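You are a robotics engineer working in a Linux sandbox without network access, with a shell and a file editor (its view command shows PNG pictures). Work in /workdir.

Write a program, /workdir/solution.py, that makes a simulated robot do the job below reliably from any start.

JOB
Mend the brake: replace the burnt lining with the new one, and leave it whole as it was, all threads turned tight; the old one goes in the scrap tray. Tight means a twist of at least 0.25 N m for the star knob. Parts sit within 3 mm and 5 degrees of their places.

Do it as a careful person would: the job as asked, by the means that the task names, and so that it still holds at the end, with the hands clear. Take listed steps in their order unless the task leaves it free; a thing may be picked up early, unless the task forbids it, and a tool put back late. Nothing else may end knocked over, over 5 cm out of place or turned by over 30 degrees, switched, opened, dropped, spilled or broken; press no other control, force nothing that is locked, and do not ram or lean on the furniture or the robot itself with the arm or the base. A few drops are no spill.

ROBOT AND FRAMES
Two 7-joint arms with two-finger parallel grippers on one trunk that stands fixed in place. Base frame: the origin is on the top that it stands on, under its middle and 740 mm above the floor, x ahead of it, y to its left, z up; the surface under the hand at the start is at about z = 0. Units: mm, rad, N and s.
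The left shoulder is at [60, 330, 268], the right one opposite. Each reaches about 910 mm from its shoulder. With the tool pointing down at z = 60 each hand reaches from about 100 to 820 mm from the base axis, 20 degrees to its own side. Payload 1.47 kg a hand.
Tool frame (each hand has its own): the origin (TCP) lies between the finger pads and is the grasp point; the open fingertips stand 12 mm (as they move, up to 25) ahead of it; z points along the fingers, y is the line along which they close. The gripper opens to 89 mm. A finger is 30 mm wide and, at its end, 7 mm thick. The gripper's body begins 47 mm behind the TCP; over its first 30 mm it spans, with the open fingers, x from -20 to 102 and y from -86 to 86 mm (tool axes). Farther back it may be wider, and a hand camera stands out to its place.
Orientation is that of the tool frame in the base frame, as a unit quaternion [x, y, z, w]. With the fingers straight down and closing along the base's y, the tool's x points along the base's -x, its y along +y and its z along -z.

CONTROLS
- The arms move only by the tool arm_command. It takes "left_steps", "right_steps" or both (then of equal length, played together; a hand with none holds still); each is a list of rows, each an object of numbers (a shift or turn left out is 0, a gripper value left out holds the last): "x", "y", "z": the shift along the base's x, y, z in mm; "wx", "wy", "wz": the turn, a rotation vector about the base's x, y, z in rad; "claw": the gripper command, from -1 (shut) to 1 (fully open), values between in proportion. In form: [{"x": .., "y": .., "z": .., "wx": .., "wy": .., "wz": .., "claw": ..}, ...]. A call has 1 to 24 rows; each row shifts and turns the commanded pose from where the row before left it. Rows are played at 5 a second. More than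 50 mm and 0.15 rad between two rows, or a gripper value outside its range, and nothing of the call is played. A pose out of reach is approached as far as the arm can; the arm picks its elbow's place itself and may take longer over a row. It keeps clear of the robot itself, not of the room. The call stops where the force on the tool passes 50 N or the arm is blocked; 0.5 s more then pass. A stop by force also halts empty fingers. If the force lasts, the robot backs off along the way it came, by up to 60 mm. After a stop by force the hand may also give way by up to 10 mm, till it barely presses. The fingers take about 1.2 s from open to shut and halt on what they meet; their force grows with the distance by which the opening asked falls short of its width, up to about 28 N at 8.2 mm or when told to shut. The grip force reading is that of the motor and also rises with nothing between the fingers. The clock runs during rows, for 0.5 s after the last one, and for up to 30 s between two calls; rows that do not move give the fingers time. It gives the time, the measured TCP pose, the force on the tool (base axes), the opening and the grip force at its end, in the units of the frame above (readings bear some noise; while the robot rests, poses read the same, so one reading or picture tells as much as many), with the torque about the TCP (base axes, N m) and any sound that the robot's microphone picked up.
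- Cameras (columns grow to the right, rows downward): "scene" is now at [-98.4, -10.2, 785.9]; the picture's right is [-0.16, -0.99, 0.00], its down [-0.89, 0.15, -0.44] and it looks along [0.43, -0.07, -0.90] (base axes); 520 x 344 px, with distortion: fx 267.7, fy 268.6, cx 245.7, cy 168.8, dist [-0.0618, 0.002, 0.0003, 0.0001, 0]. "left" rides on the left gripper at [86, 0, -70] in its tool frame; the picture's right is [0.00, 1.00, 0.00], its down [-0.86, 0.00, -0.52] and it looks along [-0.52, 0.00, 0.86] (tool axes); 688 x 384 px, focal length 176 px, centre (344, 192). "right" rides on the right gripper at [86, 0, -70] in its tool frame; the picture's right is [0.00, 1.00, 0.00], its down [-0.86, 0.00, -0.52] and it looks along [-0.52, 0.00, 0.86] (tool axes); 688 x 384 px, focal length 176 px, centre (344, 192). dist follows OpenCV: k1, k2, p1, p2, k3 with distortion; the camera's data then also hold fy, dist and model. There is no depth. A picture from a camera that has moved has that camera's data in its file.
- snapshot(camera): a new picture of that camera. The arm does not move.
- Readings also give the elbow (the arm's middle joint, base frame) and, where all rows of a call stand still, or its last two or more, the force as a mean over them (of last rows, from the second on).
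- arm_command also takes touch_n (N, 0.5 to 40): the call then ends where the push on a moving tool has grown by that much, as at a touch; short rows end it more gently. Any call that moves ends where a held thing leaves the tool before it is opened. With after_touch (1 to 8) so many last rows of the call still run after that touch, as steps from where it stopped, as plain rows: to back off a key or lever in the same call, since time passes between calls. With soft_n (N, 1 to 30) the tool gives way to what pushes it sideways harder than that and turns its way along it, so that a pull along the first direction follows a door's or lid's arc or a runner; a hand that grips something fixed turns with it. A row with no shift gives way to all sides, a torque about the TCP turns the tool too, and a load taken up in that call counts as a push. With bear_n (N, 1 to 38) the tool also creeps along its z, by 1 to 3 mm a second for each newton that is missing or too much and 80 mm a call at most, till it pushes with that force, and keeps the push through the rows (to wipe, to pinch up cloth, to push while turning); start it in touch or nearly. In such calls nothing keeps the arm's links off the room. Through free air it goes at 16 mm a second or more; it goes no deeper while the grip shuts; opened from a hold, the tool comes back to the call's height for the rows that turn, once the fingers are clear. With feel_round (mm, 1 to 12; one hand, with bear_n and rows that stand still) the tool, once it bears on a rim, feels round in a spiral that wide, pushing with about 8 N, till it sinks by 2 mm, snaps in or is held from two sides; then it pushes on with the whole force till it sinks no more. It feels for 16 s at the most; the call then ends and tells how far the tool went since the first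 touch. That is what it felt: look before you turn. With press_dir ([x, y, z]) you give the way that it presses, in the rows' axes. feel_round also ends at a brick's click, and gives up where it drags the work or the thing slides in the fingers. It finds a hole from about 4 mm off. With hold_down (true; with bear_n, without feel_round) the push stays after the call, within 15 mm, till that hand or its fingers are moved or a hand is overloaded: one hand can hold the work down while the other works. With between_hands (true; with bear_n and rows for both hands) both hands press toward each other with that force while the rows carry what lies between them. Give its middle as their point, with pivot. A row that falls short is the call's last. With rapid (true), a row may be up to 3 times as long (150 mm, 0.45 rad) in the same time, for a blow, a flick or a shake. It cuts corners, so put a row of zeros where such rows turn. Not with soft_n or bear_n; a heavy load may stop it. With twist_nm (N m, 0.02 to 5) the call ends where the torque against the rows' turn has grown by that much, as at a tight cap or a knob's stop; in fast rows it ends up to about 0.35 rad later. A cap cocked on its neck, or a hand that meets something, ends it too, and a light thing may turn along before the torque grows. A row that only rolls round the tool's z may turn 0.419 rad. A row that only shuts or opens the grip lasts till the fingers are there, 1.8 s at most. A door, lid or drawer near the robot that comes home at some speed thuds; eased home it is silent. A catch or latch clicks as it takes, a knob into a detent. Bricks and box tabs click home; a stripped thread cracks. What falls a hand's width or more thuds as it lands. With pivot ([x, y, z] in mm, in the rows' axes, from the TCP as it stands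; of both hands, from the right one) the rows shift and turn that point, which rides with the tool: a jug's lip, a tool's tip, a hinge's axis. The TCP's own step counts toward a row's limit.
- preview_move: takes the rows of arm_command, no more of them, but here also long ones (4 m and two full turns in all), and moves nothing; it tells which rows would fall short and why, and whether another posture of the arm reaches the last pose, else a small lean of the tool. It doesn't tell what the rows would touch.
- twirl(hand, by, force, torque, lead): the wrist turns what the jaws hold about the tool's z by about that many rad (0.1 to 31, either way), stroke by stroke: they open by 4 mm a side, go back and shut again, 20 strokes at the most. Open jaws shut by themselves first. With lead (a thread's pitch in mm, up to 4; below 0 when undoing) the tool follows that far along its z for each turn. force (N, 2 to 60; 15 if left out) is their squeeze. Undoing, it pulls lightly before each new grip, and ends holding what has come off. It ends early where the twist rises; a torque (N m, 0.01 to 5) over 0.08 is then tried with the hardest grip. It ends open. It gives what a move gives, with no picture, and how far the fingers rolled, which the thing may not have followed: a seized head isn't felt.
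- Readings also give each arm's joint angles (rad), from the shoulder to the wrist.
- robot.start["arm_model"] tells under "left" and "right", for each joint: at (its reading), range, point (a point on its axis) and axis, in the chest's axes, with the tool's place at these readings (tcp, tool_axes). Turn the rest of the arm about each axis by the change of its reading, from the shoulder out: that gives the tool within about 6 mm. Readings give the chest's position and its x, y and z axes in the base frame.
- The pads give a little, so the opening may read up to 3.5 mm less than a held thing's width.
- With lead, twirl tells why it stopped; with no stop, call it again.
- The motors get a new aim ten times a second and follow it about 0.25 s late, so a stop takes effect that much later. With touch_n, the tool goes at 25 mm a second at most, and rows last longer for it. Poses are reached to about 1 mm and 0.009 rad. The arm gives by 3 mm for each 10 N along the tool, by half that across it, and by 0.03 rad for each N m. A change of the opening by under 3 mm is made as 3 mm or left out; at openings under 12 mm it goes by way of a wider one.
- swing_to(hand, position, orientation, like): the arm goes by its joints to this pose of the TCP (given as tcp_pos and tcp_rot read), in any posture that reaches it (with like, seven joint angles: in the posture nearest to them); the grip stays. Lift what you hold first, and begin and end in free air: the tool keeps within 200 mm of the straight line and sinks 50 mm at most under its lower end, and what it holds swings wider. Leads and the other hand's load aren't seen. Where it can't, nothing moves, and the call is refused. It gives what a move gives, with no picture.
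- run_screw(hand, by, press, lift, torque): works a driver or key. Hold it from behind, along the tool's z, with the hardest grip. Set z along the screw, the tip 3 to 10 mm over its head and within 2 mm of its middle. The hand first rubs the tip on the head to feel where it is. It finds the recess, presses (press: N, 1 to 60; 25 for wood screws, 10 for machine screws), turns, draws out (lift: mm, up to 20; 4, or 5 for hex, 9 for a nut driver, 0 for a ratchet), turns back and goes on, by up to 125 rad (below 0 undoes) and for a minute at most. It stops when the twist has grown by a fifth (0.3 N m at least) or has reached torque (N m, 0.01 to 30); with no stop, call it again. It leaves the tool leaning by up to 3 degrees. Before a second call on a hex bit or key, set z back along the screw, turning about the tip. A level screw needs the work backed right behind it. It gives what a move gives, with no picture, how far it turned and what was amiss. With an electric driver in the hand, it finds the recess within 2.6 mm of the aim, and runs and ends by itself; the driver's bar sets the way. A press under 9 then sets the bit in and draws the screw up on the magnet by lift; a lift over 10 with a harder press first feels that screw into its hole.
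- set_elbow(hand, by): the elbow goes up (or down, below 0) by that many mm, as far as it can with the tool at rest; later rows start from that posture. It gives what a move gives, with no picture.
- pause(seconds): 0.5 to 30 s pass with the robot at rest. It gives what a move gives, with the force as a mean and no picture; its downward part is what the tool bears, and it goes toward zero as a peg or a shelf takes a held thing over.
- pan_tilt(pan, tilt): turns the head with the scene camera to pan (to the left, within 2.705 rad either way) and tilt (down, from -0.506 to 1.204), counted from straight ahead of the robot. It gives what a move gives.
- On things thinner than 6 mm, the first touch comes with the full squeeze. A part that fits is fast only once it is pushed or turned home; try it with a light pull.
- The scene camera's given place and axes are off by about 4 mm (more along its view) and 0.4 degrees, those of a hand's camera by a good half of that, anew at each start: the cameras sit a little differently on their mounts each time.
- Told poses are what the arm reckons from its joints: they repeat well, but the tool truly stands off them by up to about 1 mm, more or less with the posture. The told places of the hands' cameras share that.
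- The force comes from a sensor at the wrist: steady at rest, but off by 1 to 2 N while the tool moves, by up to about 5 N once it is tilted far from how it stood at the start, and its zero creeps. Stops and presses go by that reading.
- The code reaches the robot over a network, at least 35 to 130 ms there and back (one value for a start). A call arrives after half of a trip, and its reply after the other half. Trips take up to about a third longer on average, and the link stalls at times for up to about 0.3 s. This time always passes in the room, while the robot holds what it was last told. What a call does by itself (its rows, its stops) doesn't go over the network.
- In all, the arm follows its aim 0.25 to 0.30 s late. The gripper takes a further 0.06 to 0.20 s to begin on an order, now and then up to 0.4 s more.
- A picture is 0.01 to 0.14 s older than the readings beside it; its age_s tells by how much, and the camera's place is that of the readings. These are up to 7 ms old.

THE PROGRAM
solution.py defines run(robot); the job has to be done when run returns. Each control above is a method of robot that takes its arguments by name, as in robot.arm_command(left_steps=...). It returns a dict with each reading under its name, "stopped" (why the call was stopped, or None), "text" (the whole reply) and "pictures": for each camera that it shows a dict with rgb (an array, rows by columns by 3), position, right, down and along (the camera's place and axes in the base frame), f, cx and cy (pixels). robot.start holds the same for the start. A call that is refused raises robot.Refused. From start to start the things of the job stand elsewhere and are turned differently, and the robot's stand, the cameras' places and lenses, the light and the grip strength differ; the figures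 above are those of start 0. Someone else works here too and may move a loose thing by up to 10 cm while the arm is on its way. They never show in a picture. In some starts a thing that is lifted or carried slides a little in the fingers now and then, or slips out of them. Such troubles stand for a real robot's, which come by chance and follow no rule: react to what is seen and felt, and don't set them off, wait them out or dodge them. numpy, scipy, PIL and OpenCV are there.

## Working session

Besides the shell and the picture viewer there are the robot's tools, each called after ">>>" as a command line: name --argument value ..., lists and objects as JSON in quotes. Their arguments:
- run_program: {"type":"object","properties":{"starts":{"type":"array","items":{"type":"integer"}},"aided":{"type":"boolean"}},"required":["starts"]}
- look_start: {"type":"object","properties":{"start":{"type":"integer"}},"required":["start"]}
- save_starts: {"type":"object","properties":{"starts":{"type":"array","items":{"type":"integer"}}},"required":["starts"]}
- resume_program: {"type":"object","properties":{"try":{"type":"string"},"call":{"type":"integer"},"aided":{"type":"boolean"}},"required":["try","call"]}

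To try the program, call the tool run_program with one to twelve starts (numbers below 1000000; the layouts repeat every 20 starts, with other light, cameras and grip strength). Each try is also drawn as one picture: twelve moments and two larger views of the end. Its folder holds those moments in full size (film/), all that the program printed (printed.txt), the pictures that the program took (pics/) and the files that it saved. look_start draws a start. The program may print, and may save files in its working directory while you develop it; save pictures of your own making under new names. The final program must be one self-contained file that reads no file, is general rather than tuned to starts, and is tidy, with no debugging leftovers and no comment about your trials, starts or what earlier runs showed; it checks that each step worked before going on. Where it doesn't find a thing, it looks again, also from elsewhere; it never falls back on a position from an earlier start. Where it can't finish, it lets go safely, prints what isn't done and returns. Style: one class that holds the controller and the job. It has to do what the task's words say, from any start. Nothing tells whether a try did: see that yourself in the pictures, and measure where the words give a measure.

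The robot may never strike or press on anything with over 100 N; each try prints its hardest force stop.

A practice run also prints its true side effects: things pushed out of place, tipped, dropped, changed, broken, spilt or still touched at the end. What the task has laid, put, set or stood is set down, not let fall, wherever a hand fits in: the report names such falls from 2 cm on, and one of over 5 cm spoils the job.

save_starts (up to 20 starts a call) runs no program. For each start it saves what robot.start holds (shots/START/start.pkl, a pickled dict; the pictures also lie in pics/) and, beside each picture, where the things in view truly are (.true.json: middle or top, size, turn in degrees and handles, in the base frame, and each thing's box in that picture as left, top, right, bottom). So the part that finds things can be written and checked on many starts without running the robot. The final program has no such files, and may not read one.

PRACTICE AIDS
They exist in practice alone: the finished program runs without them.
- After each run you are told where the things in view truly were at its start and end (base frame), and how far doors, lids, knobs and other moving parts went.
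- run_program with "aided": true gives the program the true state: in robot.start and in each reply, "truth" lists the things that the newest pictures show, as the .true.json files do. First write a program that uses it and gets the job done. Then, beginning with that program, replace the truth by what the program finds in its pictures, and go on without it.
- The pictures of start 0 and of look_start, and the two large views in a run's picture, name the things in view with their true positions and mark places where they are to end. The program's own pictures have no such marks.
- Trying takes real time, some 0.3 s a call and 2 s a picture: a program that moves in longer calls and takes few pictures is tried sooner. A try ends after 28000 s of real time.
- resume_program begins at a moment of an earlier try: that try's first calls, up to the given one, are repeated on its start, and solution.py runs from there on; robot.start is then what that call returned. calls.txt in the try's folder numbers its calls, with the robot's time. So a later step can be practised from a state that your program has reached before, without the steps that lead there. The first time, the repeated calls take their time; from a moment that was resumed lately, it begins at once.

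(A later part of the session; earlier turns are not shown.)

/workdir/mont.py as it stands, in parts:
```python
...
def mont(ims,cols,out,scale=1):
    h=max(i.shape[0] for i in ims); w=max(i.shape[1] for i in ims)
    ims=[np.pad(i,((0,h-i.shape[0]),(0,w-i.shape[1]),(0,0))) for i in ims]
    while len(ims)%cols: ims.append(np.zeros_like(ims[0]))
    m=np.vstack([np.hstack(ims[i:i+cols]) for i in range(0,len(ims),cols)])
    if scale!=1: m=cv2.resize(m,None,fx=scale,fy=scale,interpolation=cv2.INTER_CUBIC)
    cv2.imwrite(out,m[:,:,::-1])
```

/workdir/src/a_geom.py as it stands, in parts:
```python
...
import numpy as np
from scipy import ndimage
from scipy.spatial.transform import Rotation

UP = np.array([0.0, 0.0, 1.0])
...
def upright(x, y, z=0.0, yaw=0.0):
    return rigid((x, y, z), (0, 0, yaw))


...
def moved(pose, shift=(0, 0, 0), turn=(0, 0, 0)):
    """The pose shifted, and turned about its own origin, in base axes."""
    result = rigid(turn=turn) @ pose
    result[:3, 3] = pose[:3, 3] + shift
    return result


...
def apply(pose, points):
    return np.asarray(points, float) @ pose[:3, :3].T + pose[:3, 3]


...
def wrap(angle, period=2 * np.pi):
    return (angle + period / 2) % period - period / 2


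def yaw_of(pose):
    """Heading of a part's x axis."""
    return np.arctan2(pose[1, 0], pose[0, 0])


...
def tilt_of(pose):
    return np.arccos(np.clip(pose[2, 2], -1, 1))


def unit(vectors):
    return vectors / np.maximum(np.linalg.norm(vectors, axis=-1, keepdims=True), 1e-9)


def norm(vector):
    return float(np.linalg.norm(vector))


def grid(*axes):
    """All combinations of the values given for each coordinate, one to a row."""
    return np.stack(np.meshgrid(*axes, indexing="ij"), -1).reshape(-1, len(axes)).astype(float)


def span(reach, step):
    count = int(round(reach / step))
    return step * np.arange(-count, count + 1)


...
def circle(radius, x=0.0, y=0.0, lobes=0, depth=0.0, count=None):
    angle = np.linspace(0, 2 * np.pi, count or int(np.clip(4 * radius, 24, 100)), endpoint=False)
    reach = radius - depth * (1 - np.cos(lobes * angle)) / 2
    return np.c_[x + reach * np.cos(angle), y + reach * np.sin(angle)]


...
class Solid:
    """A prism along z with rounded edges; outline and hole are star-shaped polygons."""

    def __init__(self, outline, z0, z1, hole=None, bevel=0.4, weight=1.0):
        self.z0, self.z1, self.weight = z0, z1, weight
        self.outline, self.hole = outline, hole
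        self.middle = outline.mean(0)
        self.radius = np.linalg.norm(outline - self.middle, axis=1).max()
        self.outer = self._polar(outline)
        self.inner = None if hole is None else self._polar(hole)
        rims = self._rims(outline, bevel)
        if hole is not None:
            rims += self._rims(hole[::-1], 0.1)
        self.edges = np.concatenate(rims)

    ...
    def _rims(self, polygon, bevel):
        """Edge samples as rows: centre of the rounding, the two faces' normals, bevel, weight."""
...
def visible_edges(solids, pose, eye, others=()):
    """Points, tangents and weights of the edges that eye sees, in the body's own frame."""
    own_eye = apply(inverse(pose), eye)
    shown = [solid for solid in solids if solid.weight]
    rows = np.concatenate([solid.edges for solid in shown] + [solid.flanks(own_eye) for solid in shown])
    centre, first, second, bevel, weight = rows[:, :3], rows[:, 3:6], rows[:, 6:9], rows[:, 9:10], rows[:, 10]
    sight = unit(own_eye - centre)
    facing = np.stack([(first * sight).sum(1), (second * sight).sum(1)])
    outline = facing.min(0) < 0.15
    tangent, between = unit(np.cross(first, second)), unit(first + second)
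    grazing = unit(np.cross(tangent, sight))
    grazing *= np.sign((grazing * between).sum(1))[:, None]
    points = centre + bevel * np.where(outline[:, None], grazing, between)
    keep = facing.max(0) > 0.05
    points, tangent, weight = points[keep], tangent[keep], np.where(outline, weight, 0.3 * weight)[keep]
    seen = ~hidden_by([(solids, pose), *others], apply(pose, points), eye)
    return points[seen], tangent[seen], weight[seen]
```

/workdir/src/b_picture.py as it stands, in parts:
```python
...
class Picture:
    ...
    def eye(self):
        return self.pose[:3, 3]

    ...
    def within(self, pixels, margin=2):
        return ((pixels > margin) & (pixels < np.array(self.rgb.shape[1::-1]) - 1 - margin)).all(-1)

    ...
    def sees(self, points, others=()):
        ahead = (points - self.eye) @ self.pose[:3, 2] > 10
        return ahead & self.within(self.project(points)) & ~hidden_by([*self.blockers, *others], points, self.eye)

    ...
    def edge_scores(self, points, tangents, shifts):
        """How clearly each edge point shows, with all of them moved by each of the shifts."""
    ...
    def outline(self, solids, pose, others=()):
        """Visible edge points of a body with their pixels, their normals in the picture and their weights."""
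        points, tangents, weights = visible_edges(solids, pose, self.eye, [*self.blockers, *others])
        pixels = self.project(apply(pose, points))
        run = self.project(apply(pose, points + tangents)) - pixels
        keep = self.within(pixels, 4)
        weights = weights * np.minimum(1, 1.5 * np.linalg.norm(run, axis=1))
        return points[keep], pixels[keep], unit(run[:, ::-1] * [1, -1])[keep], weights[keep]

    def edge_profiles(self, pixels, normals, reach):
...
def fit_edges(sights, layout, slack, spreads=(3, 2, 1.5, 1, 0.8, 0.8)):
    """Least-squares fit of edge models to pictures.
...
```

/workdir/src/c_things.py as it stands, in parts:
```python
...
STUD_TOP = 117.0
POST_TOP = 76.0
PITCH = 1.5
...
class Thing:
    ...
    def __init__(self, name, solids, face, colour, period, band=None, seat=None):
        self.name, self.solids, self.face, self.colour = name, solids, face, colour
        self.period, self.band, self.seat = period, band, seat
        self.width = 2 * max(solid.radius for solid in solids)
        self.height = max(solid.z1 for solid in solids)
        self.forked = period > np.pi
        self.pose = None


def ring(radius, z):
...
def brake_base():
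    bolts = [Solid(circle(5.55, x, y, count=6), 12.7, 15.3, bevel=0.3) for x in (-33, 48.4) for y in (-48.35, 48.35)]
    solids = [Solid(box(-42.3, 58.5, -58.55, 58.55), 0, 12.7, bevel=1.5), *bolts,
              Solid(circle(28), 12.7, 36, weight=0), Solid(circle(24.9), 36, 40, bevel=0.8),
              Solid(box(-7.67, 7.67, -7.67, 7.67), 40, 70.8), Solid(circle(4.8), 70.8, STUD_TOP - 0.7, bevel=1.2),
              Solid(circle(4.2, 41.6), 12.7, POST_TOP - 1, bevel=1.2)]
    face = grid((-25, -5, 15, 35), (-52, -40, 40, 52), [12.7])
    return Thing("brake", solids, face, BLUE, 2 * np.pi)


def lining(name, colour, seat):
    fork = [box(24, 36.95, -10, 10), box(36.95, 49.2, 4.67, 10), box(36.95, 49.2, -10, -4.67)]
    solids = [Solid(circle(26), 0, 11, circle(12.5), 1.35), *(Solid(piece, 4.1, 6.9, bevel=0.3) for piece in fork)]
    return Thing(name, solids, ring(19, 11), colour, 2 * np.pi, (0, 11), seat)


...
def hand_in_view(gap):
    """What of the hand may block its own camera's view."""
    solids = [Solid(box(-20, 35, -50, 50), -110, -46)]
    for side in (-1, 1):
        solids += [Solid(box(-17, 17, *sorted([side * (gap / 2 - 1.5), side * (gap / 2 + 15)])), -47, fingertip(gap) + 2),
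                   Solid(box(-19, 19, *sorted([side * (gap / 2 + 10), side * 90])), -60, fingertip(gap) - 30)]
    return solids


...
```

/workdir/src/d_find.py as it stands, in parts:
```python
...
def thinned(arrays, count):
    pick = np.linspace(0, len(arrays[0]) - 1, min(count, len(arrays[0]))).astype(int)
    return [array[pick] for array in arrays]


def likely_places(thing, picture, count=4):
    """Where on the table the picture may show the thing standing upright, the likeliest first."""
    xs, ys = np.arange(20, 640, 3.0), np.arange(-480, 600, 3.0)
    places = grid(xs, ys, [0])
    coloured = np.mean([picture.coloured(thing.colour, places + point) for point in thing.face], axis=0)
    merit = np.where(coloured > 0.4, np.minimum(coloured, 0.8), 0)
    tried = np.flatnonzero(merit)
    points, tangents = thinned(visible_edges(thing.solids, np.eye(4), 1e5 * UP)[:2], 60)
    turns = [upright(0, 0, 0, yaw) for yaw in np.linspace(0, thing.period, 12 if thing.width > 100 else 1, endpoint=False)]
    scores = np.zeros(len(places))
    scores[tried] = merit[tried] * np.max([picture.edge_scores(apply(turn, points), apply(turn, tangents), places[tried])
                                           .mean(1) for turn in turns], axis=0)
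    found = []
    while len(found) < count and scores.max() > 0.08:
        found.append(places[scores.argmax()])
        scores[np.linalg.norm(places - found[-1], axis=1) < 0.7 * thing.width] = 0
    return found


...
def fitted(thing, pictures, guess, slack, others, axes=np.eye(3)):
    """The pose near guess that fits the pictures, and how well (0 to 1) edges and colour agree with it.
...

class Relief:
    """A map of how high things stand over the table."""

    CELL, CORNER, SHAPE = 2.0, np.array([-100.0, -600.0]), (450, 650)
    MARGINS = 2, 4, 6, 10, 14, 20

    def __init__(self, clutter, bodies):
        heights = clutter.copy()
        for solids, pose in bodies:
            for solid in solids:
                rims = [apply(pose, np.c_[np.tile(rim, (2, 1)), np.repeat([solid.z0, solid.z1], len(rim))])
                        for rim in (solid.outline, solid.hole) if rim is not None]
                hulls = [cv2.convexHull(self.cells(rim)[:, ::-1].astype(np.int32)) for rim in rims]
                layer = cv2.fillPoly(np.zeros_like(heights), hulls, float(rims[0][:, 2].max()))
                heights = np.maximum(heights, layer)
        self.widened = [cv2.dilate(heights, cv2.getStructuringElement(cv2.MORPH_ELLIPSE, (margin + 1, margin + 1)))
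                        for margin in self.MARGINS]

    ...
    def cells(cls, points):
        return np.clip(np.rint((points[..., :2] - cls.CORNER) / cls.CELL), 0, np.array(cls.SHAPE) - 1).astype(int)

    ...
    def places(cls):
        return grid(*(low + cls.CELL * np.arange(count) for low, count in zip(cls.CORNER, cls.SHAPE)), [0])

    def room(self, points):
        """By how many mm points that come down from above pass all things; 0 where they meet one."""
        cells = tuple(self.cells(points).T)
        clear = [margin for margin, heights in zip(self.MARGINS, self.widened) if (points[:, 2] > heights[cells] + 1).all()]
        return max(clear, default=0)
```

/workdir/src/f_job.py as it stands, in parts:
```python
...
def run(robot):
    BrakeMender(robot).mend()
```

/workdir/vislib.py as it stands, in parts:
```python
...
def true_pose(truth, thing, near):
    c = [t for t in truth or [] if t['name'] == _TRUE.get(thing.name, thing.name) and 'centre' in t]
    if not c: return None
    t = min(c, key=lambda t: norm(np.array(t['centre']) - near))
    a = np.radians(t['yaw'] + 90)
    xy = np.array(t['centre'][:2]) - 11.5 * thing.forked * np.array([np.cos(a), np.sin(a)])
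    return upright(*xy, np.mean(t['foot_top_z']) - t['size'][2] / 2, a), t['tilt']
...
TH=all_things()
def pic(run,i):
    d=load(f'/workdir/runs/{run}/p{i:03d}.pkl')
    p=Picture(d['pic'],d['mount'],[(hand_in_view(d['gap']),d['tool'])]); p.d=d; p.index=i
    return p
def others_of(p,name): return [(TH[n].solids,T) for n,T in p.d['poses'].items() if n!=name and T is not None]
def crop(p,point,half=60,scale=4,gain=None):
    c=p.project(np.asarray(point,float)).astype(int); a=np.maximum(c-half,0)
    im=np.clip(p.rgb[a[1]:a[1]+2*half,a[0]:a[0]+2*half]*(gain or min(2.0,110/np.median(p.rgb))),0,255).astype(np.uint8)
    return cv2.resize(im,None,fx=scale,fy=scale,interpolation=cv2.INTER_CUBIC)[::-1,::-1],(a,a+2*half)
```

View /workdir/runs/014_start1/film.png

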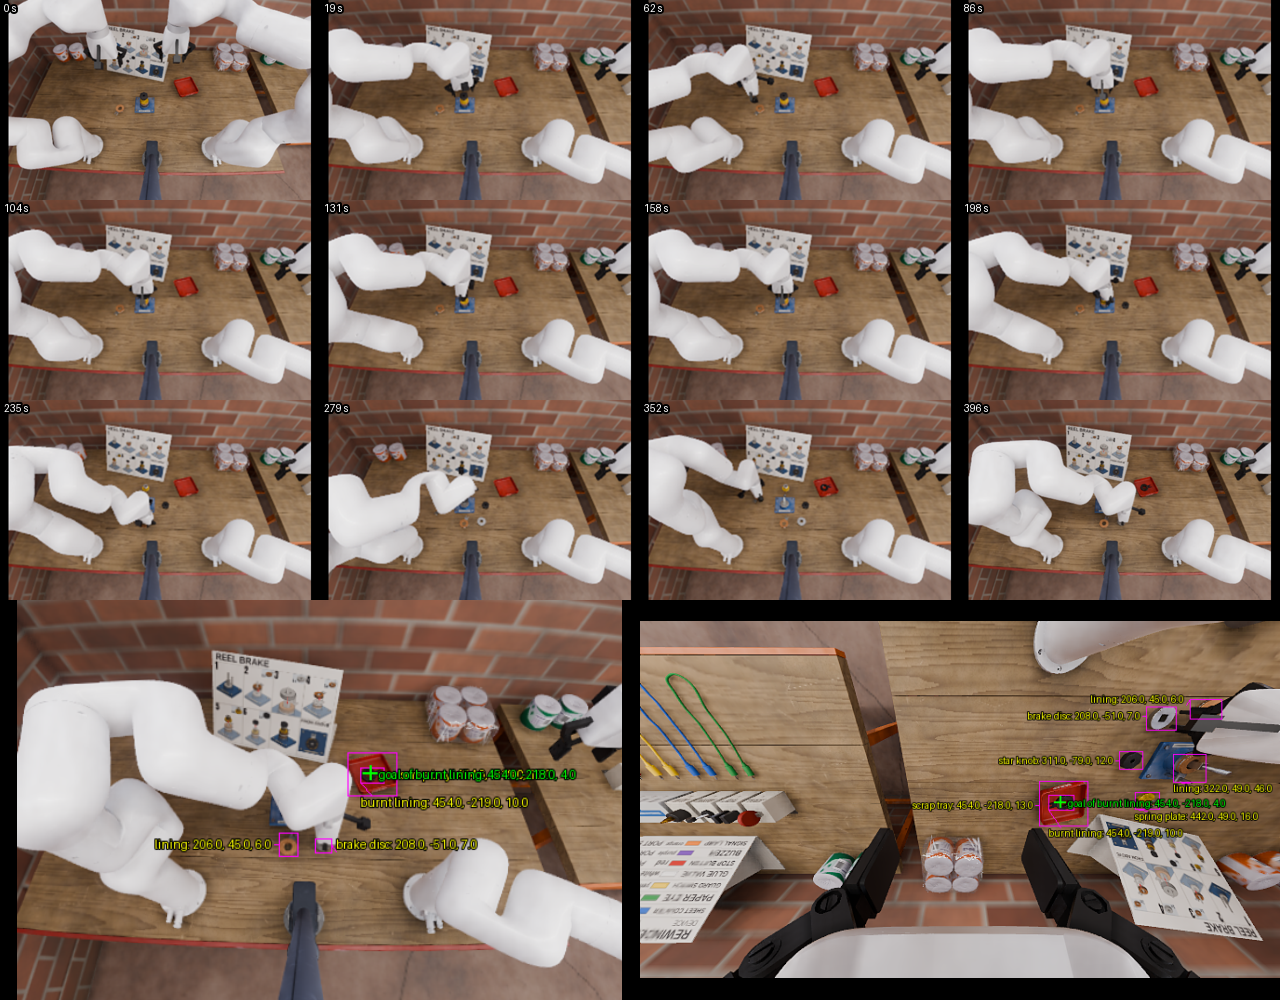

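```bash
cd /workdir; ls tmp; cat mont.py; nproc; free -g; cat runs/014_start1/calls.txt | tail -30 | cut -c1-200
```

```text
a.png
a.txt
b.png
b.txt
c.txt
col.py
d.txt
lay.py
m0.png
m1.png
m1.py
m2.py
m3.py
n.py
t1.py
v1.py
v2.py
v3.py
import pickle,sys,numpy as np,cv2
def load(f): return pickle.load(open(f,'rb'))
def mont(ims,cols,out,scale=1):
    h=max(i.shape[0] for i in ims); w=max(i.shape[1] for i in ims)
    ims=[np.pad(i,((0,h-i.shape[0]),(0,w-i.shape[1]),(0,0))) for i in ims]
    while len(ims)%cols: ims.append(np.zeros_like(ims[0]))
    m=np.vstack([np.hstack(ims[i:i+cols]) for i in range(0,len(ims),cols)])
    if scale!=1: m=cv2.resize(m,None,fx=scale,fy=scale,interpolation=cv2.INTER_CUBIC)
    cv2.imwrite(out,m[:,:,::-1])
2
               total        used        free      shared  buff/cache   available
Mem:               3           0           3           0           0           3
Swap:              0           0           0
193 348.2 s snapshot
194 349.1 s arm_command
195 352.4 s arm_command
196 354.4 s arm_command
197 359.8 s arm_command
198 361.8 s arm_command
199 361.9 s preview_move
200 367.1 s arm_command
201 367.2 s snapshot
202 368.4 s arm_command
203 368.6 s snapshot
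204 372.0 s arm_command
205 372.1 s snapshot
206 373.3 s arm_command
207 373.4 s snapshot
208 374.6 s arm_command
209 374.7 s snapshot
210 375.9 s arm_command
211 376.0 s snapshot
212 380.2 s arm_command
213 381.4 s arm_command
214 382.5 s arm_command
215 382.6 s snapshot
216 382.9 s preview_move
217 386.7 s arm_command
218 386.8 s snapshot
219 387.7 s arm_command
220 390.9 s arm_command
221 392.9 s arm_command
222 395.5 s arm_command
```

```bash
cd /workdir; cat > tmp/w1.py <<'E'
from vislib import *
for i in range(1,45):
    p=pic('014_start1',i)
    t=[(x['name'],x['centre'],x['yaw']) for x in p.d['truth'] or [] if x['name'] in('lining',) and 'centre' in x]
    print(i,p.d['tool'][:3,3],p.d['held'],t)
print(pic('014_start1',16).d['truth'])
E
PYTHONPATH=. python3 tmp/w1.py
```

```text
Traceback (most recent call last):
  File "/workdir/tmp/w1.py", line 1, in <module>
    from vislib import *
  File "/workdir/vislib.py", line 3, in <module>
    exec(_src)
    ~~~~^^^^^^
  File "<string>", line 3, in <module>
ModuleNotFoundError: No module named 'cv2'
```

```bash
cd /workdir; echo $PYTHONPATH; which python3; PYTHONPATH=.:$PYTHONPATH python3 tmp/w1.py
```

```text
/bin/python3
1 [330.1  59.8 269.8] None [('lining', [279.0, 207.0, 6.0], 61.0), ('lining', [322.0, 50.0, 69.0], -90.0)]
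2 [308.1  50.5 178. ] None [('lining', [279.0, 207.0, 6.0], 61.0), ('lining', [322.0, 50.0, 69.0], -90.0)]
3 [308.   50.5 177.9] None [('lining', [279.0, 207.0, 6.0], 61.0), ('lining', [322.0, 50.0, 69.0], -90.0)]
4 [307.8  50.5 177.9] None [('lining', [279.0, 207.0, 6.0], 61.0), ('lining', [322.0, 50.0, 69.0], -90.0)]
5 [308.2  50.9 177.7] None [('lining', [279.0, 207.0, 6.0], 61.0), ('lining', [322.0, 50.0, 69.0], -90.0)]
6 [308.   50.6 177.6] None [('lining', [279.0, 207.0, 6.0], 61.0), ('lining', [322.0, 50.0, 69.0], -90.0)]
7 [330.7  58.9 269.1] None [('lining', [279.0, 207.0, 6.0], 61.0), ('lining', [322.0, 50.0, 69.0], -90.0)]
8 [ 435.1 -189.6  177. ] None [('lining', [279.0, 207.0, 6.0], 61.0), ('lining', [322.0, 50.0, 69.0], -90.0)]
9 [ 435.4 -189.1  176.8] None [('lining', [279.0, 207.0, 6.0], 61.0), ('lining', [322.0, 50.0, 69.0], -90.0)]
10 [331.   60.  268.3] None [('lining', [279.0, 207.0, 6.0], 61.0), ('lining', [322.0, 50.0, 69.0], -90.0)]
11 [296.1 196.1 176.8] None [('lining', [279.0, 207.0, 6.0], 61.0), ('lining', [322.0, 50.0, 69.0], -90.0)]
12 [295.6 196.2 177.3] None [('lining', [279.0, 207.0, 6.0], 61.0), ('lining', [322.0, 50.0, 69.0], -90.0)]
13 [331.4  59.2 270.2] None [('lining', [279.0, 207.0, 6.0], 61.0), ('lining', [322.0, 50.0, 69.0], -90.0)]
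14 [ 370.5 -131.5  269.6] None [('lining', [279.0, 207.0, 6.0], 61.0), ('lining', [322.0, 50.0, 69.0], -90.0)]
15 [380.7 258.3 269.7] None [('lining', [279.0, 207.0, 6.0], 61.0), ('lining', [322.0, 50.0, 69.0], -90.0)]
16 [310.3  48.8 190.3] None [('lining', [279.0, 207.0, 6.0], 61.0), ('lining', [322.0, 50.0, 69.0], -90.0)]
17 [309.  -81.9 177.6] star knob [('lining', [279.0, 207.0, 6.0], 61.0), ('lining', [322.0, 50.0, 70.0], -90.0)]
18 [309.   49.5 150.5] None [('lining', [279.0, 207.0, 6.0], 61.0), ('lining', [322.0, 50.0, 70.0], -90.0)]
19 [441.5  50.5 178.7] spring plate [('lining', [279.0, 207.0, 6.0], 61.0), ('lining', [321.0, 50.0, 70.0], -90.0)]
20 [309.5  49.7 138.4] None [('lining', [279.0, 207.0, 6.0], 61.0), ('lining', [321.0, 50.0, 70.0], -90.0)]
21 [194.5  49.6 178.6] upper lining [('lining', [279.0, 207.0, 6.0], 61.0), ('lining', [205.0, 46.0, 159.0], -112.0)]
22 [309.7  50.  125.8] None [('lining', [279.0, 207.0, 6.0], 61.0), ('lining', [206.0, 45.0, 6.0], -112.0)]
23 [207.9 -52.4 177.2] brake disc [('lining', [279.0, 207.0, 6.0], 61.0), ('lining', [206.0, 45.0, 6.0], -112.0)]
24 [305.8  49.  119.4] None [('lining', [279.0, 207.0, 6.0], 61.0), ('lining', [206.0, 45.0, 6.0], -112.0)]
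25 [ 449.5 -203.9  177.3] burnt lining [('lining', [279.0, 207.0, 6.0], 61.0), ('lining', [206.0, 45.0, 6.0], -112.0)]
26 [ 449.5 -203.9  177.3] burnt lining [('lining', [279.0, 207.0, 6.0], 61.0), ('lining', [206.0, 45.0, 6.0], -112.0)]
27 [289.7 201.5  73.9] None [('lining', [319.0, 217.0, 6.0], 56.0), ('lining', [206.0, 45.0, 6.0], -112.0)]
28 [330.9  59.9 269.6] None [('lining', [363.0, 227.0, 6.0], 57.0), ('lining', [206.0, 45.0, 6.0], -112.0)]
29 [ 432.8 -190.7  177.7] None [('lining', [363.0, 227.0, 6.0], 57.0), ('lining', [206.0, 45.0, 6.0], -112.0)]
30 [ 432.6 -190.7  177.5] None [('lining', [363.0, 227.0, 6.0], 57.0), ('lining', [206.0, 45.0, 6.0], -112.0)]
31 [476.1 357.2 178. ] None [('lining', [363.0, 227.0, 6.0], 57.0), ('lining', [206.0, 45.0, 6.0], -112.0)]
32 [476.2 356.9 177.3] None [('lining', [363.0, 227.0, 6.0], 57.0), ('lining', [206.0, 45.0, 6.0], -112.0)]
33 [ 370.4 -128.9  269.9] None [('lining', [363.0, 227.0, 6.0], 57.0), ('lining', [206.0, 45.0, 6.0], -112.0)]
34 [372.7 221.2 177.7] None [('lining', [363.0, 227.0, 6.0], 57.0), ('lining', [206.0, 45.0, 6.0], -112.0)]
35 [372.6 221.5 177.9] None [('lining', [363.0, 227.0, 6.0], 57.0), ('lining', [206.0, 45.0, 6.0], -112.0)]
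36 [373.3 221.2  73.5] None [('lining', [363.0, 227.0, 6.0], 57.0), ('lining', [206.0, 45.0, 6.0], -112.0)]
37 [309.5  49.7 160.4] new lining [('lining', [321.0, 50.0, 141.0], -90.0), ('lining', [206.0, 45.0, 6.0], -112.0)]
38 [309.7  49.7 150.1] new lining [('lining', [322.0, 49.0, 131.0], -91.0), ('lining', [206.0, 45.0, 6.0], -112.0)]
39 [309.4  49.8 106.2] new lining [('lining', [322.0, 50.0, 87.0], -89.0), ('lining', [206.0, 45.0, 6.0], -112.0)]
40 [311.5  48.4 104.7] new lining [('lining', [323.0, 49.0, 85.0], -89.0), ('lining', [206.0, 45.0, 6.0], -112.0)]
41 [309.7  50.1 105.8] new lining [('lining', [322.0, 50.0, 87.0], -92.0), ('lining', [206.0, 45.0, 6.0], -112.0)]
42 [309.8  50.1 104.7] new lining [('lining', [322.0, 50.0, 86.0], -91.0), ('lining', [206.0, 45.0, 6.0], -112.0)]
43 [309.7  49.9 123. ] None [('lining', [322.0, 49.0, 46.0], -89.0), ('lining', [206.0, 45.0, 6.0], -112.0)]
44 [208.9 -52.4  74.8] None [('lining', [322.0, 49.0, 46.0], -89.0), ('lining', [206.0, 45.0, 6.0], -112.0)]
[{'name': 'lining', 'centre': [279.0, 207.0, 6.0], 'size': [52.0, 75.0, 11.0], 'yaw': 61.0, 'tilt': 0, 'foot_top_z': [0.0, 11.0]}, {'name': 'brake disc', 'centre': [310.0, 50.0, 58.0], 'size': [50.0, 50.0, 13.0], 'yaw': -90.0, 'tilt': 0, 'foot_top_z': [51.0, 64.0]}, {'name': 'lining', 'centre': [322.0, 50.0, 69.0], 'size': [52.0, 75.0, 11.0], 'yaw': -90.0, 'tilt': 0, 'foot_top_z': [64.0, 75.0]}, {'name': 'spring plate', 'centre': [310.0, 50.0, 91.0], 'size': [48.0, 48.0, 32.0], 'yaw': -90.0, 'tilt': 0, 'foot_top_z': [75.0, 107.0]}, {'name': 'star knob', 'centre': [310.0, 50.0, 119.0], 'size': [46.0, 46.0, 24.0], 'yaw': -90.0, 'tilt': 0, 'foot_top_z': [107.0, 131.0]}, {'name': 'burnt lining', 'centre': [322.0, 50.0, 46.0], 'size': [52.0, 75.0, 11.0], 'yaw': -90.0, 'tilt': 0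, 'foot_top_z': [40.0, 51.0]}, {'name': 'scrap', 'top': [454.0, -218.0, 4.0], 'size': [124.0, 124.0], 'yaw': -73.0}, {'name': 'brake leaflet', 'centre': [642.0, 112.0, 133.0], 'size': [420.0, 193.0, 265.0], 'yaw': -104.0, 'tilt': 0, 'foot_top_z': [0.0, 265.0]}, {'name': 'scrap tray', 'centre': [454.0, -218.0, 13.0], 'size': [130.0, 130.0, 25.0], 'yaw': -73.0, 'tilt': 0, 'foot_top_z': [0.0, 25.0]}]
```

```bash
cd /workdir; cat > tmp/w2.py <<'E'
from vislib import *
ims=[]
for i,n in ((22,'brake disc'),(44,'brake disc'),(23,'brake disc'),(37,'new lining'),(39,'new lining'),(17,'star knob')):
    p=pic('014_start1',i); th=TH[n]
    T=true_pose(p.d['truth'],th,p.d['poses'][n][:3,3])[0]
    im,c=crop(p,apply(T,[0,0,th.height/2]),55,4)
    ims.append(im)
mont(ims,3,'tmp/a.png')
E
python3 tmp/w2.py
```

```text
(no output)
```

View /workdir/tmp/a.png

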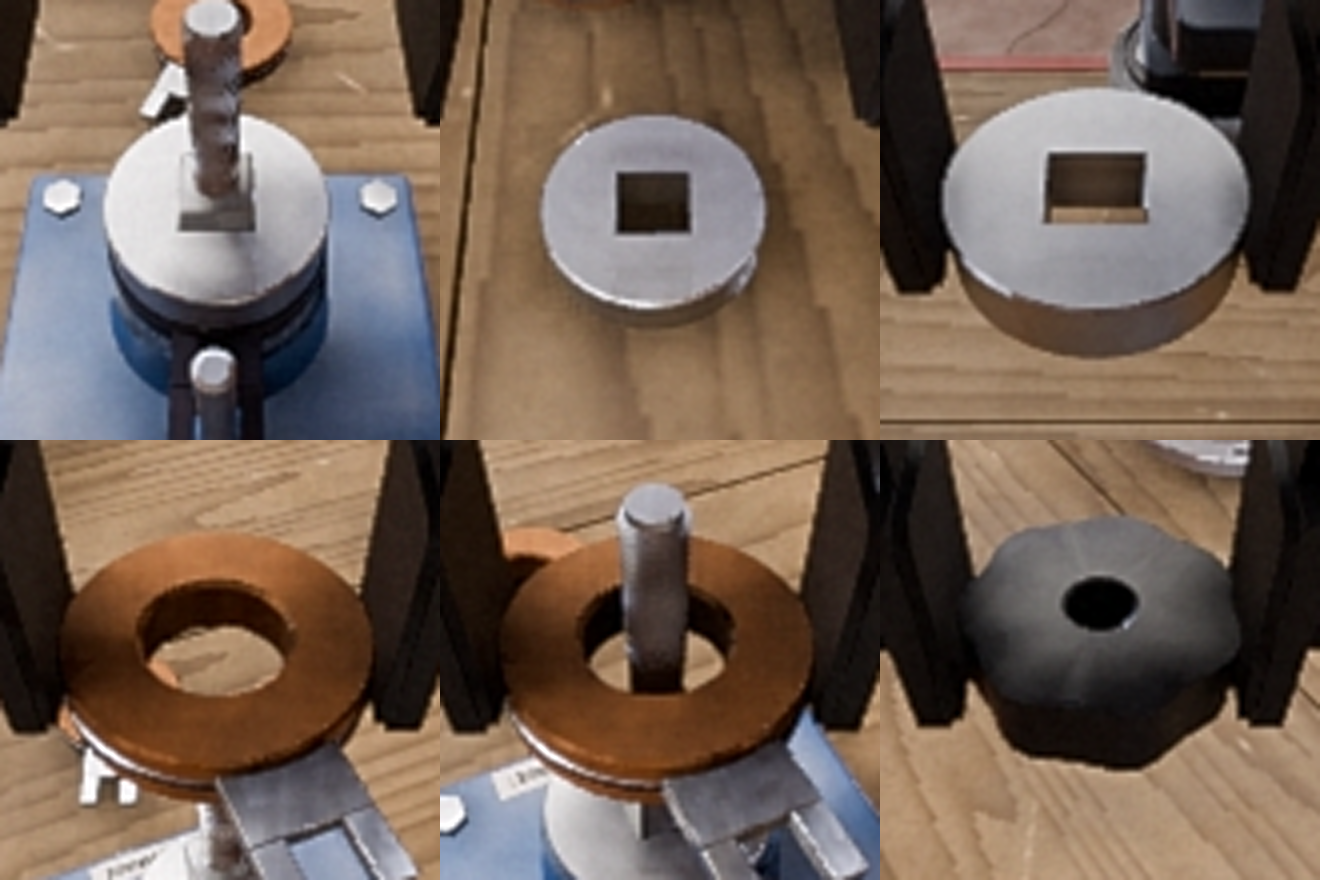

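```bash
cd /workdir; python3 - <<'E'
import re
s=open('src/a_geom.py').read()
s=s.replace('''from scipy import ndimage
''','''from scipy import ndimage
from scipy.spatial import cKDTree
''')
s=s.replace('''    def __init__(self, outline, z0, z1, hole=None, bevel=0.4, weight=1.0):''','''    def __init__(self, outline, z0, z1, hole=None, bevel=0.4, hole_bevel=0.05, weight=1.0):''')
s=s.replace('''        rims = self._rims(outline, bevel)
        if hole is not None:
            rims += self._rims(hole[::-1], 0.1)
''','''        rims = self._rims(outline, bevel)
        if hole is not None:
            rims += self._rims(hole[::-1], hole_bevel)[:2]
''')
s=s.replace('''    points, tangent, weight = points[keep], tangent[keep], np.where(outline, weight, 0.3 * weight)[keep]
''','''    weight = np.where(outline | (bevel[:, 0] < 0.1), weight, 0.3 * weight)
    points, tangent, weight = points[keep], tangent[keep], weight[keep]
''')
open('src/a_geom.py','w').write(s)
s=open('src/b_picture.py').read()
s=s.replace('''        keep = self.within(pixels, 4)
        weights = weights * np.minimum(1, 1.5 * np.linalg.norm(run, axis=1))
        return points[keep], pixels[keep], unit(run[:, ::-1] * [1, -1])[keep], weights[keep]
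''','''        normals = unit(run[:, ::-1] * [1, -1])
        weights = weights * np.minimum(1, 1.5 * np.linalg.norm(run, axis=1))
        depths = np.linalg.norm(apply(pose, points) - self.eye, axis=1)
        first, second = cKDTree(pixels).query_pairs(2.5, output_type="ndarray").T
        crowded = ((np.abs((normals[first] * normals[second]).sum(1)) > 0.85)
                   & (np.abs(depths[first] - depths[second]) > 3))
        weights[np.where(depths[first] > depths[second], first, second)[crowded]] *= 0.1
        keep = self.within(pixels, 4)
        return points[keep], pixels[keep], normals[keep], weights[keep]
''')
open('src/b_picture.py','w').write(s)
E
cat > tmp/w3.py <<'E'
from vislib import *
rng=np.random.default_rng(0)
for i,n in ((22,'brake disc'),(44,'brake disc'),(23,'brake disc'),(20,'upper lining'),(24,'burnt lining'),(36,'new lining'),(43,'new lining'),(21,'upper lining'),(37,'new lining'),(39,'new lining'),(16,'star knob'),(17,'star knob'),(18,'spring plate'),(19,'spring plate')):
    p=pic('014_start1',i); th=TH[n]
    T=true_pose(p.d['truth'],th,p.d['poses'][n][:3,3])[0]
    out=[]
    for dy in (-6,-3,0,3,6):
        g=moved(T,np.r_[rng.uniform(-1,1,2),0],(0,0,np.radians(dy)))
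        P,q=fitted(th,[p],g,(3,3,0.2,0.003,0.003,0.5),others_of(p,n))
        out.append(f"{(P[:3,3]-T[:3,3]).round(1)} {np.degrees(wrap(yaw_of(P)-yaw_of(T))):5.1f} {q:.2f}")
    print(i,n,*out,sep=' | ')
E
python3 tmp/w3.py
```

```text
22 | brake disc | [-0.1  0.2  0. ]   0.8 0.90 | [-0.1  0.2  0. ]   0.9 0.91 | [-0.1  0.2  0. ]   0.9 0.89 | [-0.1  0.2  0. ]   1.0 0.91 | [-0.1  0.2  0. ]   1.0 0.90
44 | brake disc | [-0.5 -0.3 -0. ]   1.6 0.83 | [-0.5 -0.3 -0. ]   1.7 0.83 | [-0.5 -0.3 -0. ]   1.7 0.84 | [-0.5 -0.3 -0. ]   1.8 0.83 | [-0.5 -0.3 -0. ]   1.8 0.84
23 | brake disc | [-0.5  0.2  0. ]  -0.1 0.93 | [-0.5  0.2  0. ]  -0.1 0.93 | [-0.5  0.2  0. ]  -0.1 0.93 | [-0.5  0.2  0. ]  -0.1 0.93 | [-0.5  0.2  0. ]  -0.0 0.93
20 | upper lining | [ 0.3  0.2 -0. ]  -6.6 0.64 | [ 0.2  0.2 -0. ]   0.1 0.76 | [ 0.2  0.2 -0. ]   0.2 0.77 | [ 0.2  0.2 -0. ]   0.2 0.76 | [ 0.2  0.2 -0. ]   7.3 0.66
24 | burnt lining | [ 0.9 -0.1 -0. ]  -6.3 0.50 | [ 0.9 -0.1 -0. ]   0.4 0.62 | [ 0.9 -0.1 -0. ]   0.5 0.62 | [ 0.9 -0.1 -0. ]   0.5 0.63 | [ 0.9 -0.1 -0. ]   7.9 0.51
36 | new lining | [ 0.1  0.7 -0. ]  -6.6 0.57 | [ 0.1  0.7 -0. ]   0.5 0.70 | [ 0.   0.7 -0. ]   0.5 0.71 | [-0.   0.8 -0. ]   0.5 0.72 | [-0.1  0.8 -0. ]   7.8 0.58
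43 | new lining | [-0.2  0.3 -0. ]  -6.5 0.59 | [-0.2  0.3 -0. ]   0.1 0.73 | [-0.2  0.2 -0. ]   0.2 0.73 | [-0.2  0.3 -0. ]   2.9 0.62 | [-0.2  0.3 -0. ]   2.9 0.64
21 | upper lining | [ 0.1 -0.5 -0. ]  -3.7 0.54 | [ 0.  -0.5 -0. ]  -0.5 0.73 | [ 0.1 -0.5 -0. ]   0.1 0.74 | [ 0.  -0.5 -0. ]   6.5 0.61 | [ 0.  -0.5 -0. ]   6.5 0.61
37 | new lining | [ 0.  -0.2 -0. ]  -7.0 0.60 | [ 0.1 -0.2 -0. ]  -1.4 0.63 | [ 0.2 -0.1 -0. ]   0.4 0.73 | [ 0.2 -0.2 -0. ]   3.3 0.58 | [ 0.  -0.3 -0. ]   7.0 0.57
39 | new lining | [ 0.5  0.4 -0. ]  -6.2 0.49 | [-0.   0.1 -0. ]  -0.9 0.51 | [-0.   0.1 -0. ]   0.9 0.59 | [ 0.   0.1 -0. ]   3.3 0.54 | [ 0.5  0.4 -0. ]   7.8 0.49
16 | star knob | [-0.4  0.2 -0. ]   0.9 0.86 | [-0.4  0.2 -0. ]   0.9 0.86 | [-0.4  0.2 -0. ]   1.0 0.86 | [-0.4  0.2 -0. ]   1.0 0.86 | [-0.4  0.2 -0. ]   1.0 0.86
17 | star knob | [-0.6  0.2 -0. ]   0.6 0.92 | [-0.6  0.2 -0. ]   0.6 0.92 | [-0.6  0.2 -0. ]   0.6 0.91 | [-0.6  0.2 -0. ]   0.6 0.92 | [-0.6  0.2 -0. ]   0.7 0.92
18 | spring plate | [-0.1  0.1  0. ]  -7.2 0.83 | [-0.1  0.1  0. ]  -3.9 0.83 | [-0.1  0.1  0. ]   3.6 0.84 | [-0.1  0.   0. ]   5.5 0.83 | [-0.1  0.1  0. ]   3.4 0.83
19 | spring plate | [-0.2  0.6  0. ]  -7.3 0.73 | [-0.2  0.7  0. ]  -4.3 0.62 | [-0.2  0.7  0. ]  -1.1 0.62 | [-0.2  0.7  0. ]   1.7 0.69 | [-0.2  0.6  0. ]   4.7 0.62
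```

```bash
cd /workdir; cp -r src src_v1; python3 - <<'E'
s=open('src/d_find.py').read()
a=s.index('def likely_places'); b=s.index('class Relief')
s=s[:a]+'''def likely_poses(thing, pictures, attitudes, places, relief, count=4):
    """Where the pictures may show the thing, at rest in one of the attitudes, the likeliest first."""
    shares = np.array([picture.sees(places + 10 * UP) / np.linalg.norm(places - picture.eye, axis=1) ** 2
                       for picture in pictures])
    shares /= shares.sum(0) + 1 / 700 ** 2
    best, poses = np.zeros(len(places)), np.zeros((len(places), 4, 4))
    for attitude in attitudes:
        rests = places + relief.rest(places, apply(attitude, thing.rim))[:, None] * UP
        merit = sum(share * np.mean([picture.coloured(thing.colour, rests + point)
                                     for point in apply(attitude, thing.face[::2])], axis=0)
                    for picture, share in zip(pictures, shares))
        tried = np.flatnonzero(merit > 0.35)
        edges = 0
        for picture, share in zip(pictures, shares):
            points, tangents = thinned(visible_edges(thing.solids, attitude, 1e5 * UP)[:2], 70)
            edges += share[tried] * picture.edge_scores(apply(attitude, points), apply(attitude, tangents),
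                                                        rests[tried]).mean(1)
        scores = np.minimum(merit[tried], 0.7) * edges
        better = tried[scores > best[tried]]
        best[tried] = np.maximum(best[tried], scores)
        poses[better] = attitude
        poses[better, :3, 3] = rests[better]
    found = []
    while len(found) < count and best.max() > 0.06:
        found.append(poses[best.argmax()])
        best[np.linalg.norm(places - places[best.argmax()], axis=1) < 0.6 * thing.width] = 0
    return found


def best_match(thing, pictures, guesses, shifts, others):
    """Of the guessed poses, each moved by each of the shifts, the one whose edges show best."""
    scores = np.zeros((len(guesses), len(shifts)))
    for row, guess in zip(scores, guesses):
        total = 1.0
        for picture in pictures:
            points, tangents, weights = thinned(visible_edges(thing.solids, guess, picture.eye,
                                                              [*picture.blockers, *others]), 150)
            row += picture.edge_scores(apply(guess, points), tangents @ guess[:3, :3].T, shifts) @ weights
            total += weights.sum()
        row /= total
    guess, shift = np.unravel_index(scores.argmax(), scores.shape)
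    return moved(guesses[guess], shifts[shift])


def headings(thing, pose, reach=np.pi, step=0.1):
    """The pose turned about its own z, by up to reach either way."""
    return [pose @ upright(0, 0, 0, turn) for turn in span(min(reach, thing.period / 2), step)]


def fitted(thing, pictures, guess, slack, others, axes=np.eye(3)):
    """The pose near guess that fits the pictures, and how well (0 to 1) edges and colour agree with it.

    slack: how far it is expected to lie from guess, along and about the given axes.
    """
    def pose_at(values):
        return moved(guess, axes @ values[:3], axes @ values[3:])

    values, share = fit_edges([(picture, thing.solids, others) for picture in pictures],
                              lambda values: [(picture.pose, pose_at(values)) for picture in pictures],
                              slack, (2, 1.5, 1, 0.8, 0.8))
    pose = pose_at(values)
    face = apply(pose, thing.face)
    coloured = np.concatenate([picture.coloured(thing.colour, face[picture.sees(face, [(thing.solids, pose), *others])])
                               for picture in pictures])
    return pose, share * min(1.0, (coloured.sum() + 1) / (0.5 * len(coloured) + 1))


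def resting_pose(thing, pictures, guess, others, reach=6.0, turn=np.pi):
    """The pose, within reach and turn of guess and on the same support, that fits the pictures, and how well."""
    for shifts, guesses in ((span(reach, 1.5), lambda pose: headings(thing, pose, turn)),
                            (span(1, 0.5), lambda pose: headings(thing, pose, 0.12, 0.03))):
        guess = best_match(thing, pictures, guesses(guess), grid(shifts, shifts, [0]), others)
    leaning = np.sin(tilt_of(guess)) > 0.05
    return fitted(thing, pictures, guess, (3, 3, 3, 0.2, 0.2, 0.5) if leaning else (3, 3, 0.2, 0.003, 0.003, 0.5), others)


'''+s[b:]
s=s.replace('''        self.widened = [cv2.dilate''','''        self.heights = heights
        self.widened = [cv2.dilate''')
s=s.replace('''    def room(self, points):''','''    def rest(self, places, points):
        """How high the origin of a body with these points comes to lie when it is lowered at each place."""
        return np.max([self.heights[tuple(self.cells(places + point).T)] - point[2] for point in points], axis=0)

    def room(self, points):''')
open('src/d_find.py','w').write(s)
s=open('src/c_things.py').read()
s=s.replace('''        self.forked = period > np.pi
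''','''        self.forked = period > np.pi
        self.rim = np.concatenate([np.c_[circle(solid.radius, count=12), np.full(12, z)] for solid in solids
                                   for z in (solid.z0, solid.z1) if solid.hole is not None] or [np.zeros((1, 3))])
''')
s=s.replace("circle(12.5), 1.35)","circle(12.5), 1.35, 0.8)")
s=s.replace("POST_TOP = 76.0","SHAFT_TOP = 70.8")
s=s.replace("40, 70.8), Solid(circle(4.8), 70.8,","40, SHAFT_TOP), Solid(circle(4.8), SHAFT_TOP,")
s=s.replace("Solid(circle(4.2, 41.6), 12.7, POST_TOP - 1, bevel=1.2)","Solid(circle(4.1, 41.6), 12.7, 74, bevel=1.2)")
s=s.replace("side * (gap / 2 - 1.5)","side * (gap / 2 + 0.3)")
open('src/c_things.py','w').write(s)
E
cat > tmp/w4.py <<'E'
from vislib import *
import time
R='014_start1'
TABLE=grid(np.arange(20, 640, 3.0), np.arange(-480, 600, 3.0), [0])
for ids,n in (((13,14,15),'brake'),((13,14,15),'scrap tray'),((13,14,15),'new lining'),((28,33),'new lining'),((29,30),'brake disc'),((34,35),'spring plate'),((28,33),'star knob')):
    ps=[pic(R,i) for i in ids]; th=TH[n]; t=time.time()
    rel=Relief(np.zeros(Relief.SHAPE,np.float32),[])
    att=[upright(0,0,0,y) for y in np.linspace(0,th.period,12 if th.width>100 else 1,endpoint=False)]
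    F=likely_poses(th,ps,att,TABLE,rel)
    print(ids,n,round(time.time()-t,1),ps[0].d['poses'][n] is not None and ps[0].d['poses'][n][:3,3])
    for f in F:
        t=time.time();P,q=resting_pose(th,ps,f,[]);print('   ',f[:3,3],P[:3,3],round(q,2),round(time.time()-t,1))
E
python3 tmp/w4.py
```

```text
(13, 14, 15) brake 2.8 [309.72  49.9    0.03]
    [308.  51.   0.] [308.04  49.57  -0.01] 0.62 1.0
    [575.   6.   0.] [580.62  13.62   0.01] 0.07 1.1
    [323. 153.   0.] [324.11 155.49   0.  ] 0.04 1.0
    [605. -84.   0.] [598.78 -78.21  -0.  ] 0.24 1.1
(13, 14, 15) scrap tray 4.9 [ 453.29 -218.34   -0.1 ]
    [ 455. -216.    0.] [ 453.96 -215.52   -0.01] 0.54 0.3
(13, 14, 15) new lining 1.4 [289.23 201.35  -0.16]
    [287. 201.   0.] [287.55 201.33   0.02] 0.83 0.5
    [284. 402.   0.] [281.96 395.03   0.  ] 0.16 0.5
    [143. 357.   0.] [139.27 364.45   0.  ] 0.16 0.5
    [518. 129.   0.] [523.5  135.82  -0.  ] 0.23 0.5
(28, 33) new lining 0.9 False
    [194.  48.   0.] [193.46  49.62  -0.01] 0.88 0.4
    [371. 222.   0.] [370.37 221.9   -0.  ] 0.67 0.4
    [335. 240.   0.] [336.6  239.86  -0.  ] 0.27 0.4
    [395.  84.   0.] [394.87  87.68   0.  ] 0.31 0.4
(29, 30) brake disc 0.6 [208.94 -51.49  -0.13]
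    [209. -54.   0.] [208.06 -53.27  -0.01] 0.94 0.1
    [302. -72.   0.] [302.67 -71.79   0.01] 0.46 0.1
    [ 452. -207.    0.] [ 449.65 -208.08    0.01] 0.49 0.1
    [350.   9.   0.] [344.12  15.21   0.  ] 0.37 0.1
(34, 35) spring plate 0.8 [442.19  49.85   0.21]
    [443.  51.   0.] [443.61  49.84   0.01] 0.83 0.0
    [374. 222.   0.] [374.28 222.23  -0.01] 0.25 0.0
    [155. 363.   0.] [148.99 357.75  -0.  ] 0.42 0.0
    [104. 405.   0.] [103.04 398.21   0.  ] 0.19 0.0
(28, 33) star knob 0.5 [310.26 -81.88  -3.34]
    [311. -78.   0.] [309.96 -77.96  -0.01] 0.72 0.1
    [560.  -6.   0.] [562.15  -6.01   0.  ] 0.49 0.1
    [ 446. -204.    0.] [ 448.83 -204.72    0.  ] 0.28 0.1
    [ 41. -15.   0.] [ 37.29 -12.25  -0.  ] 0.28 0.1
```

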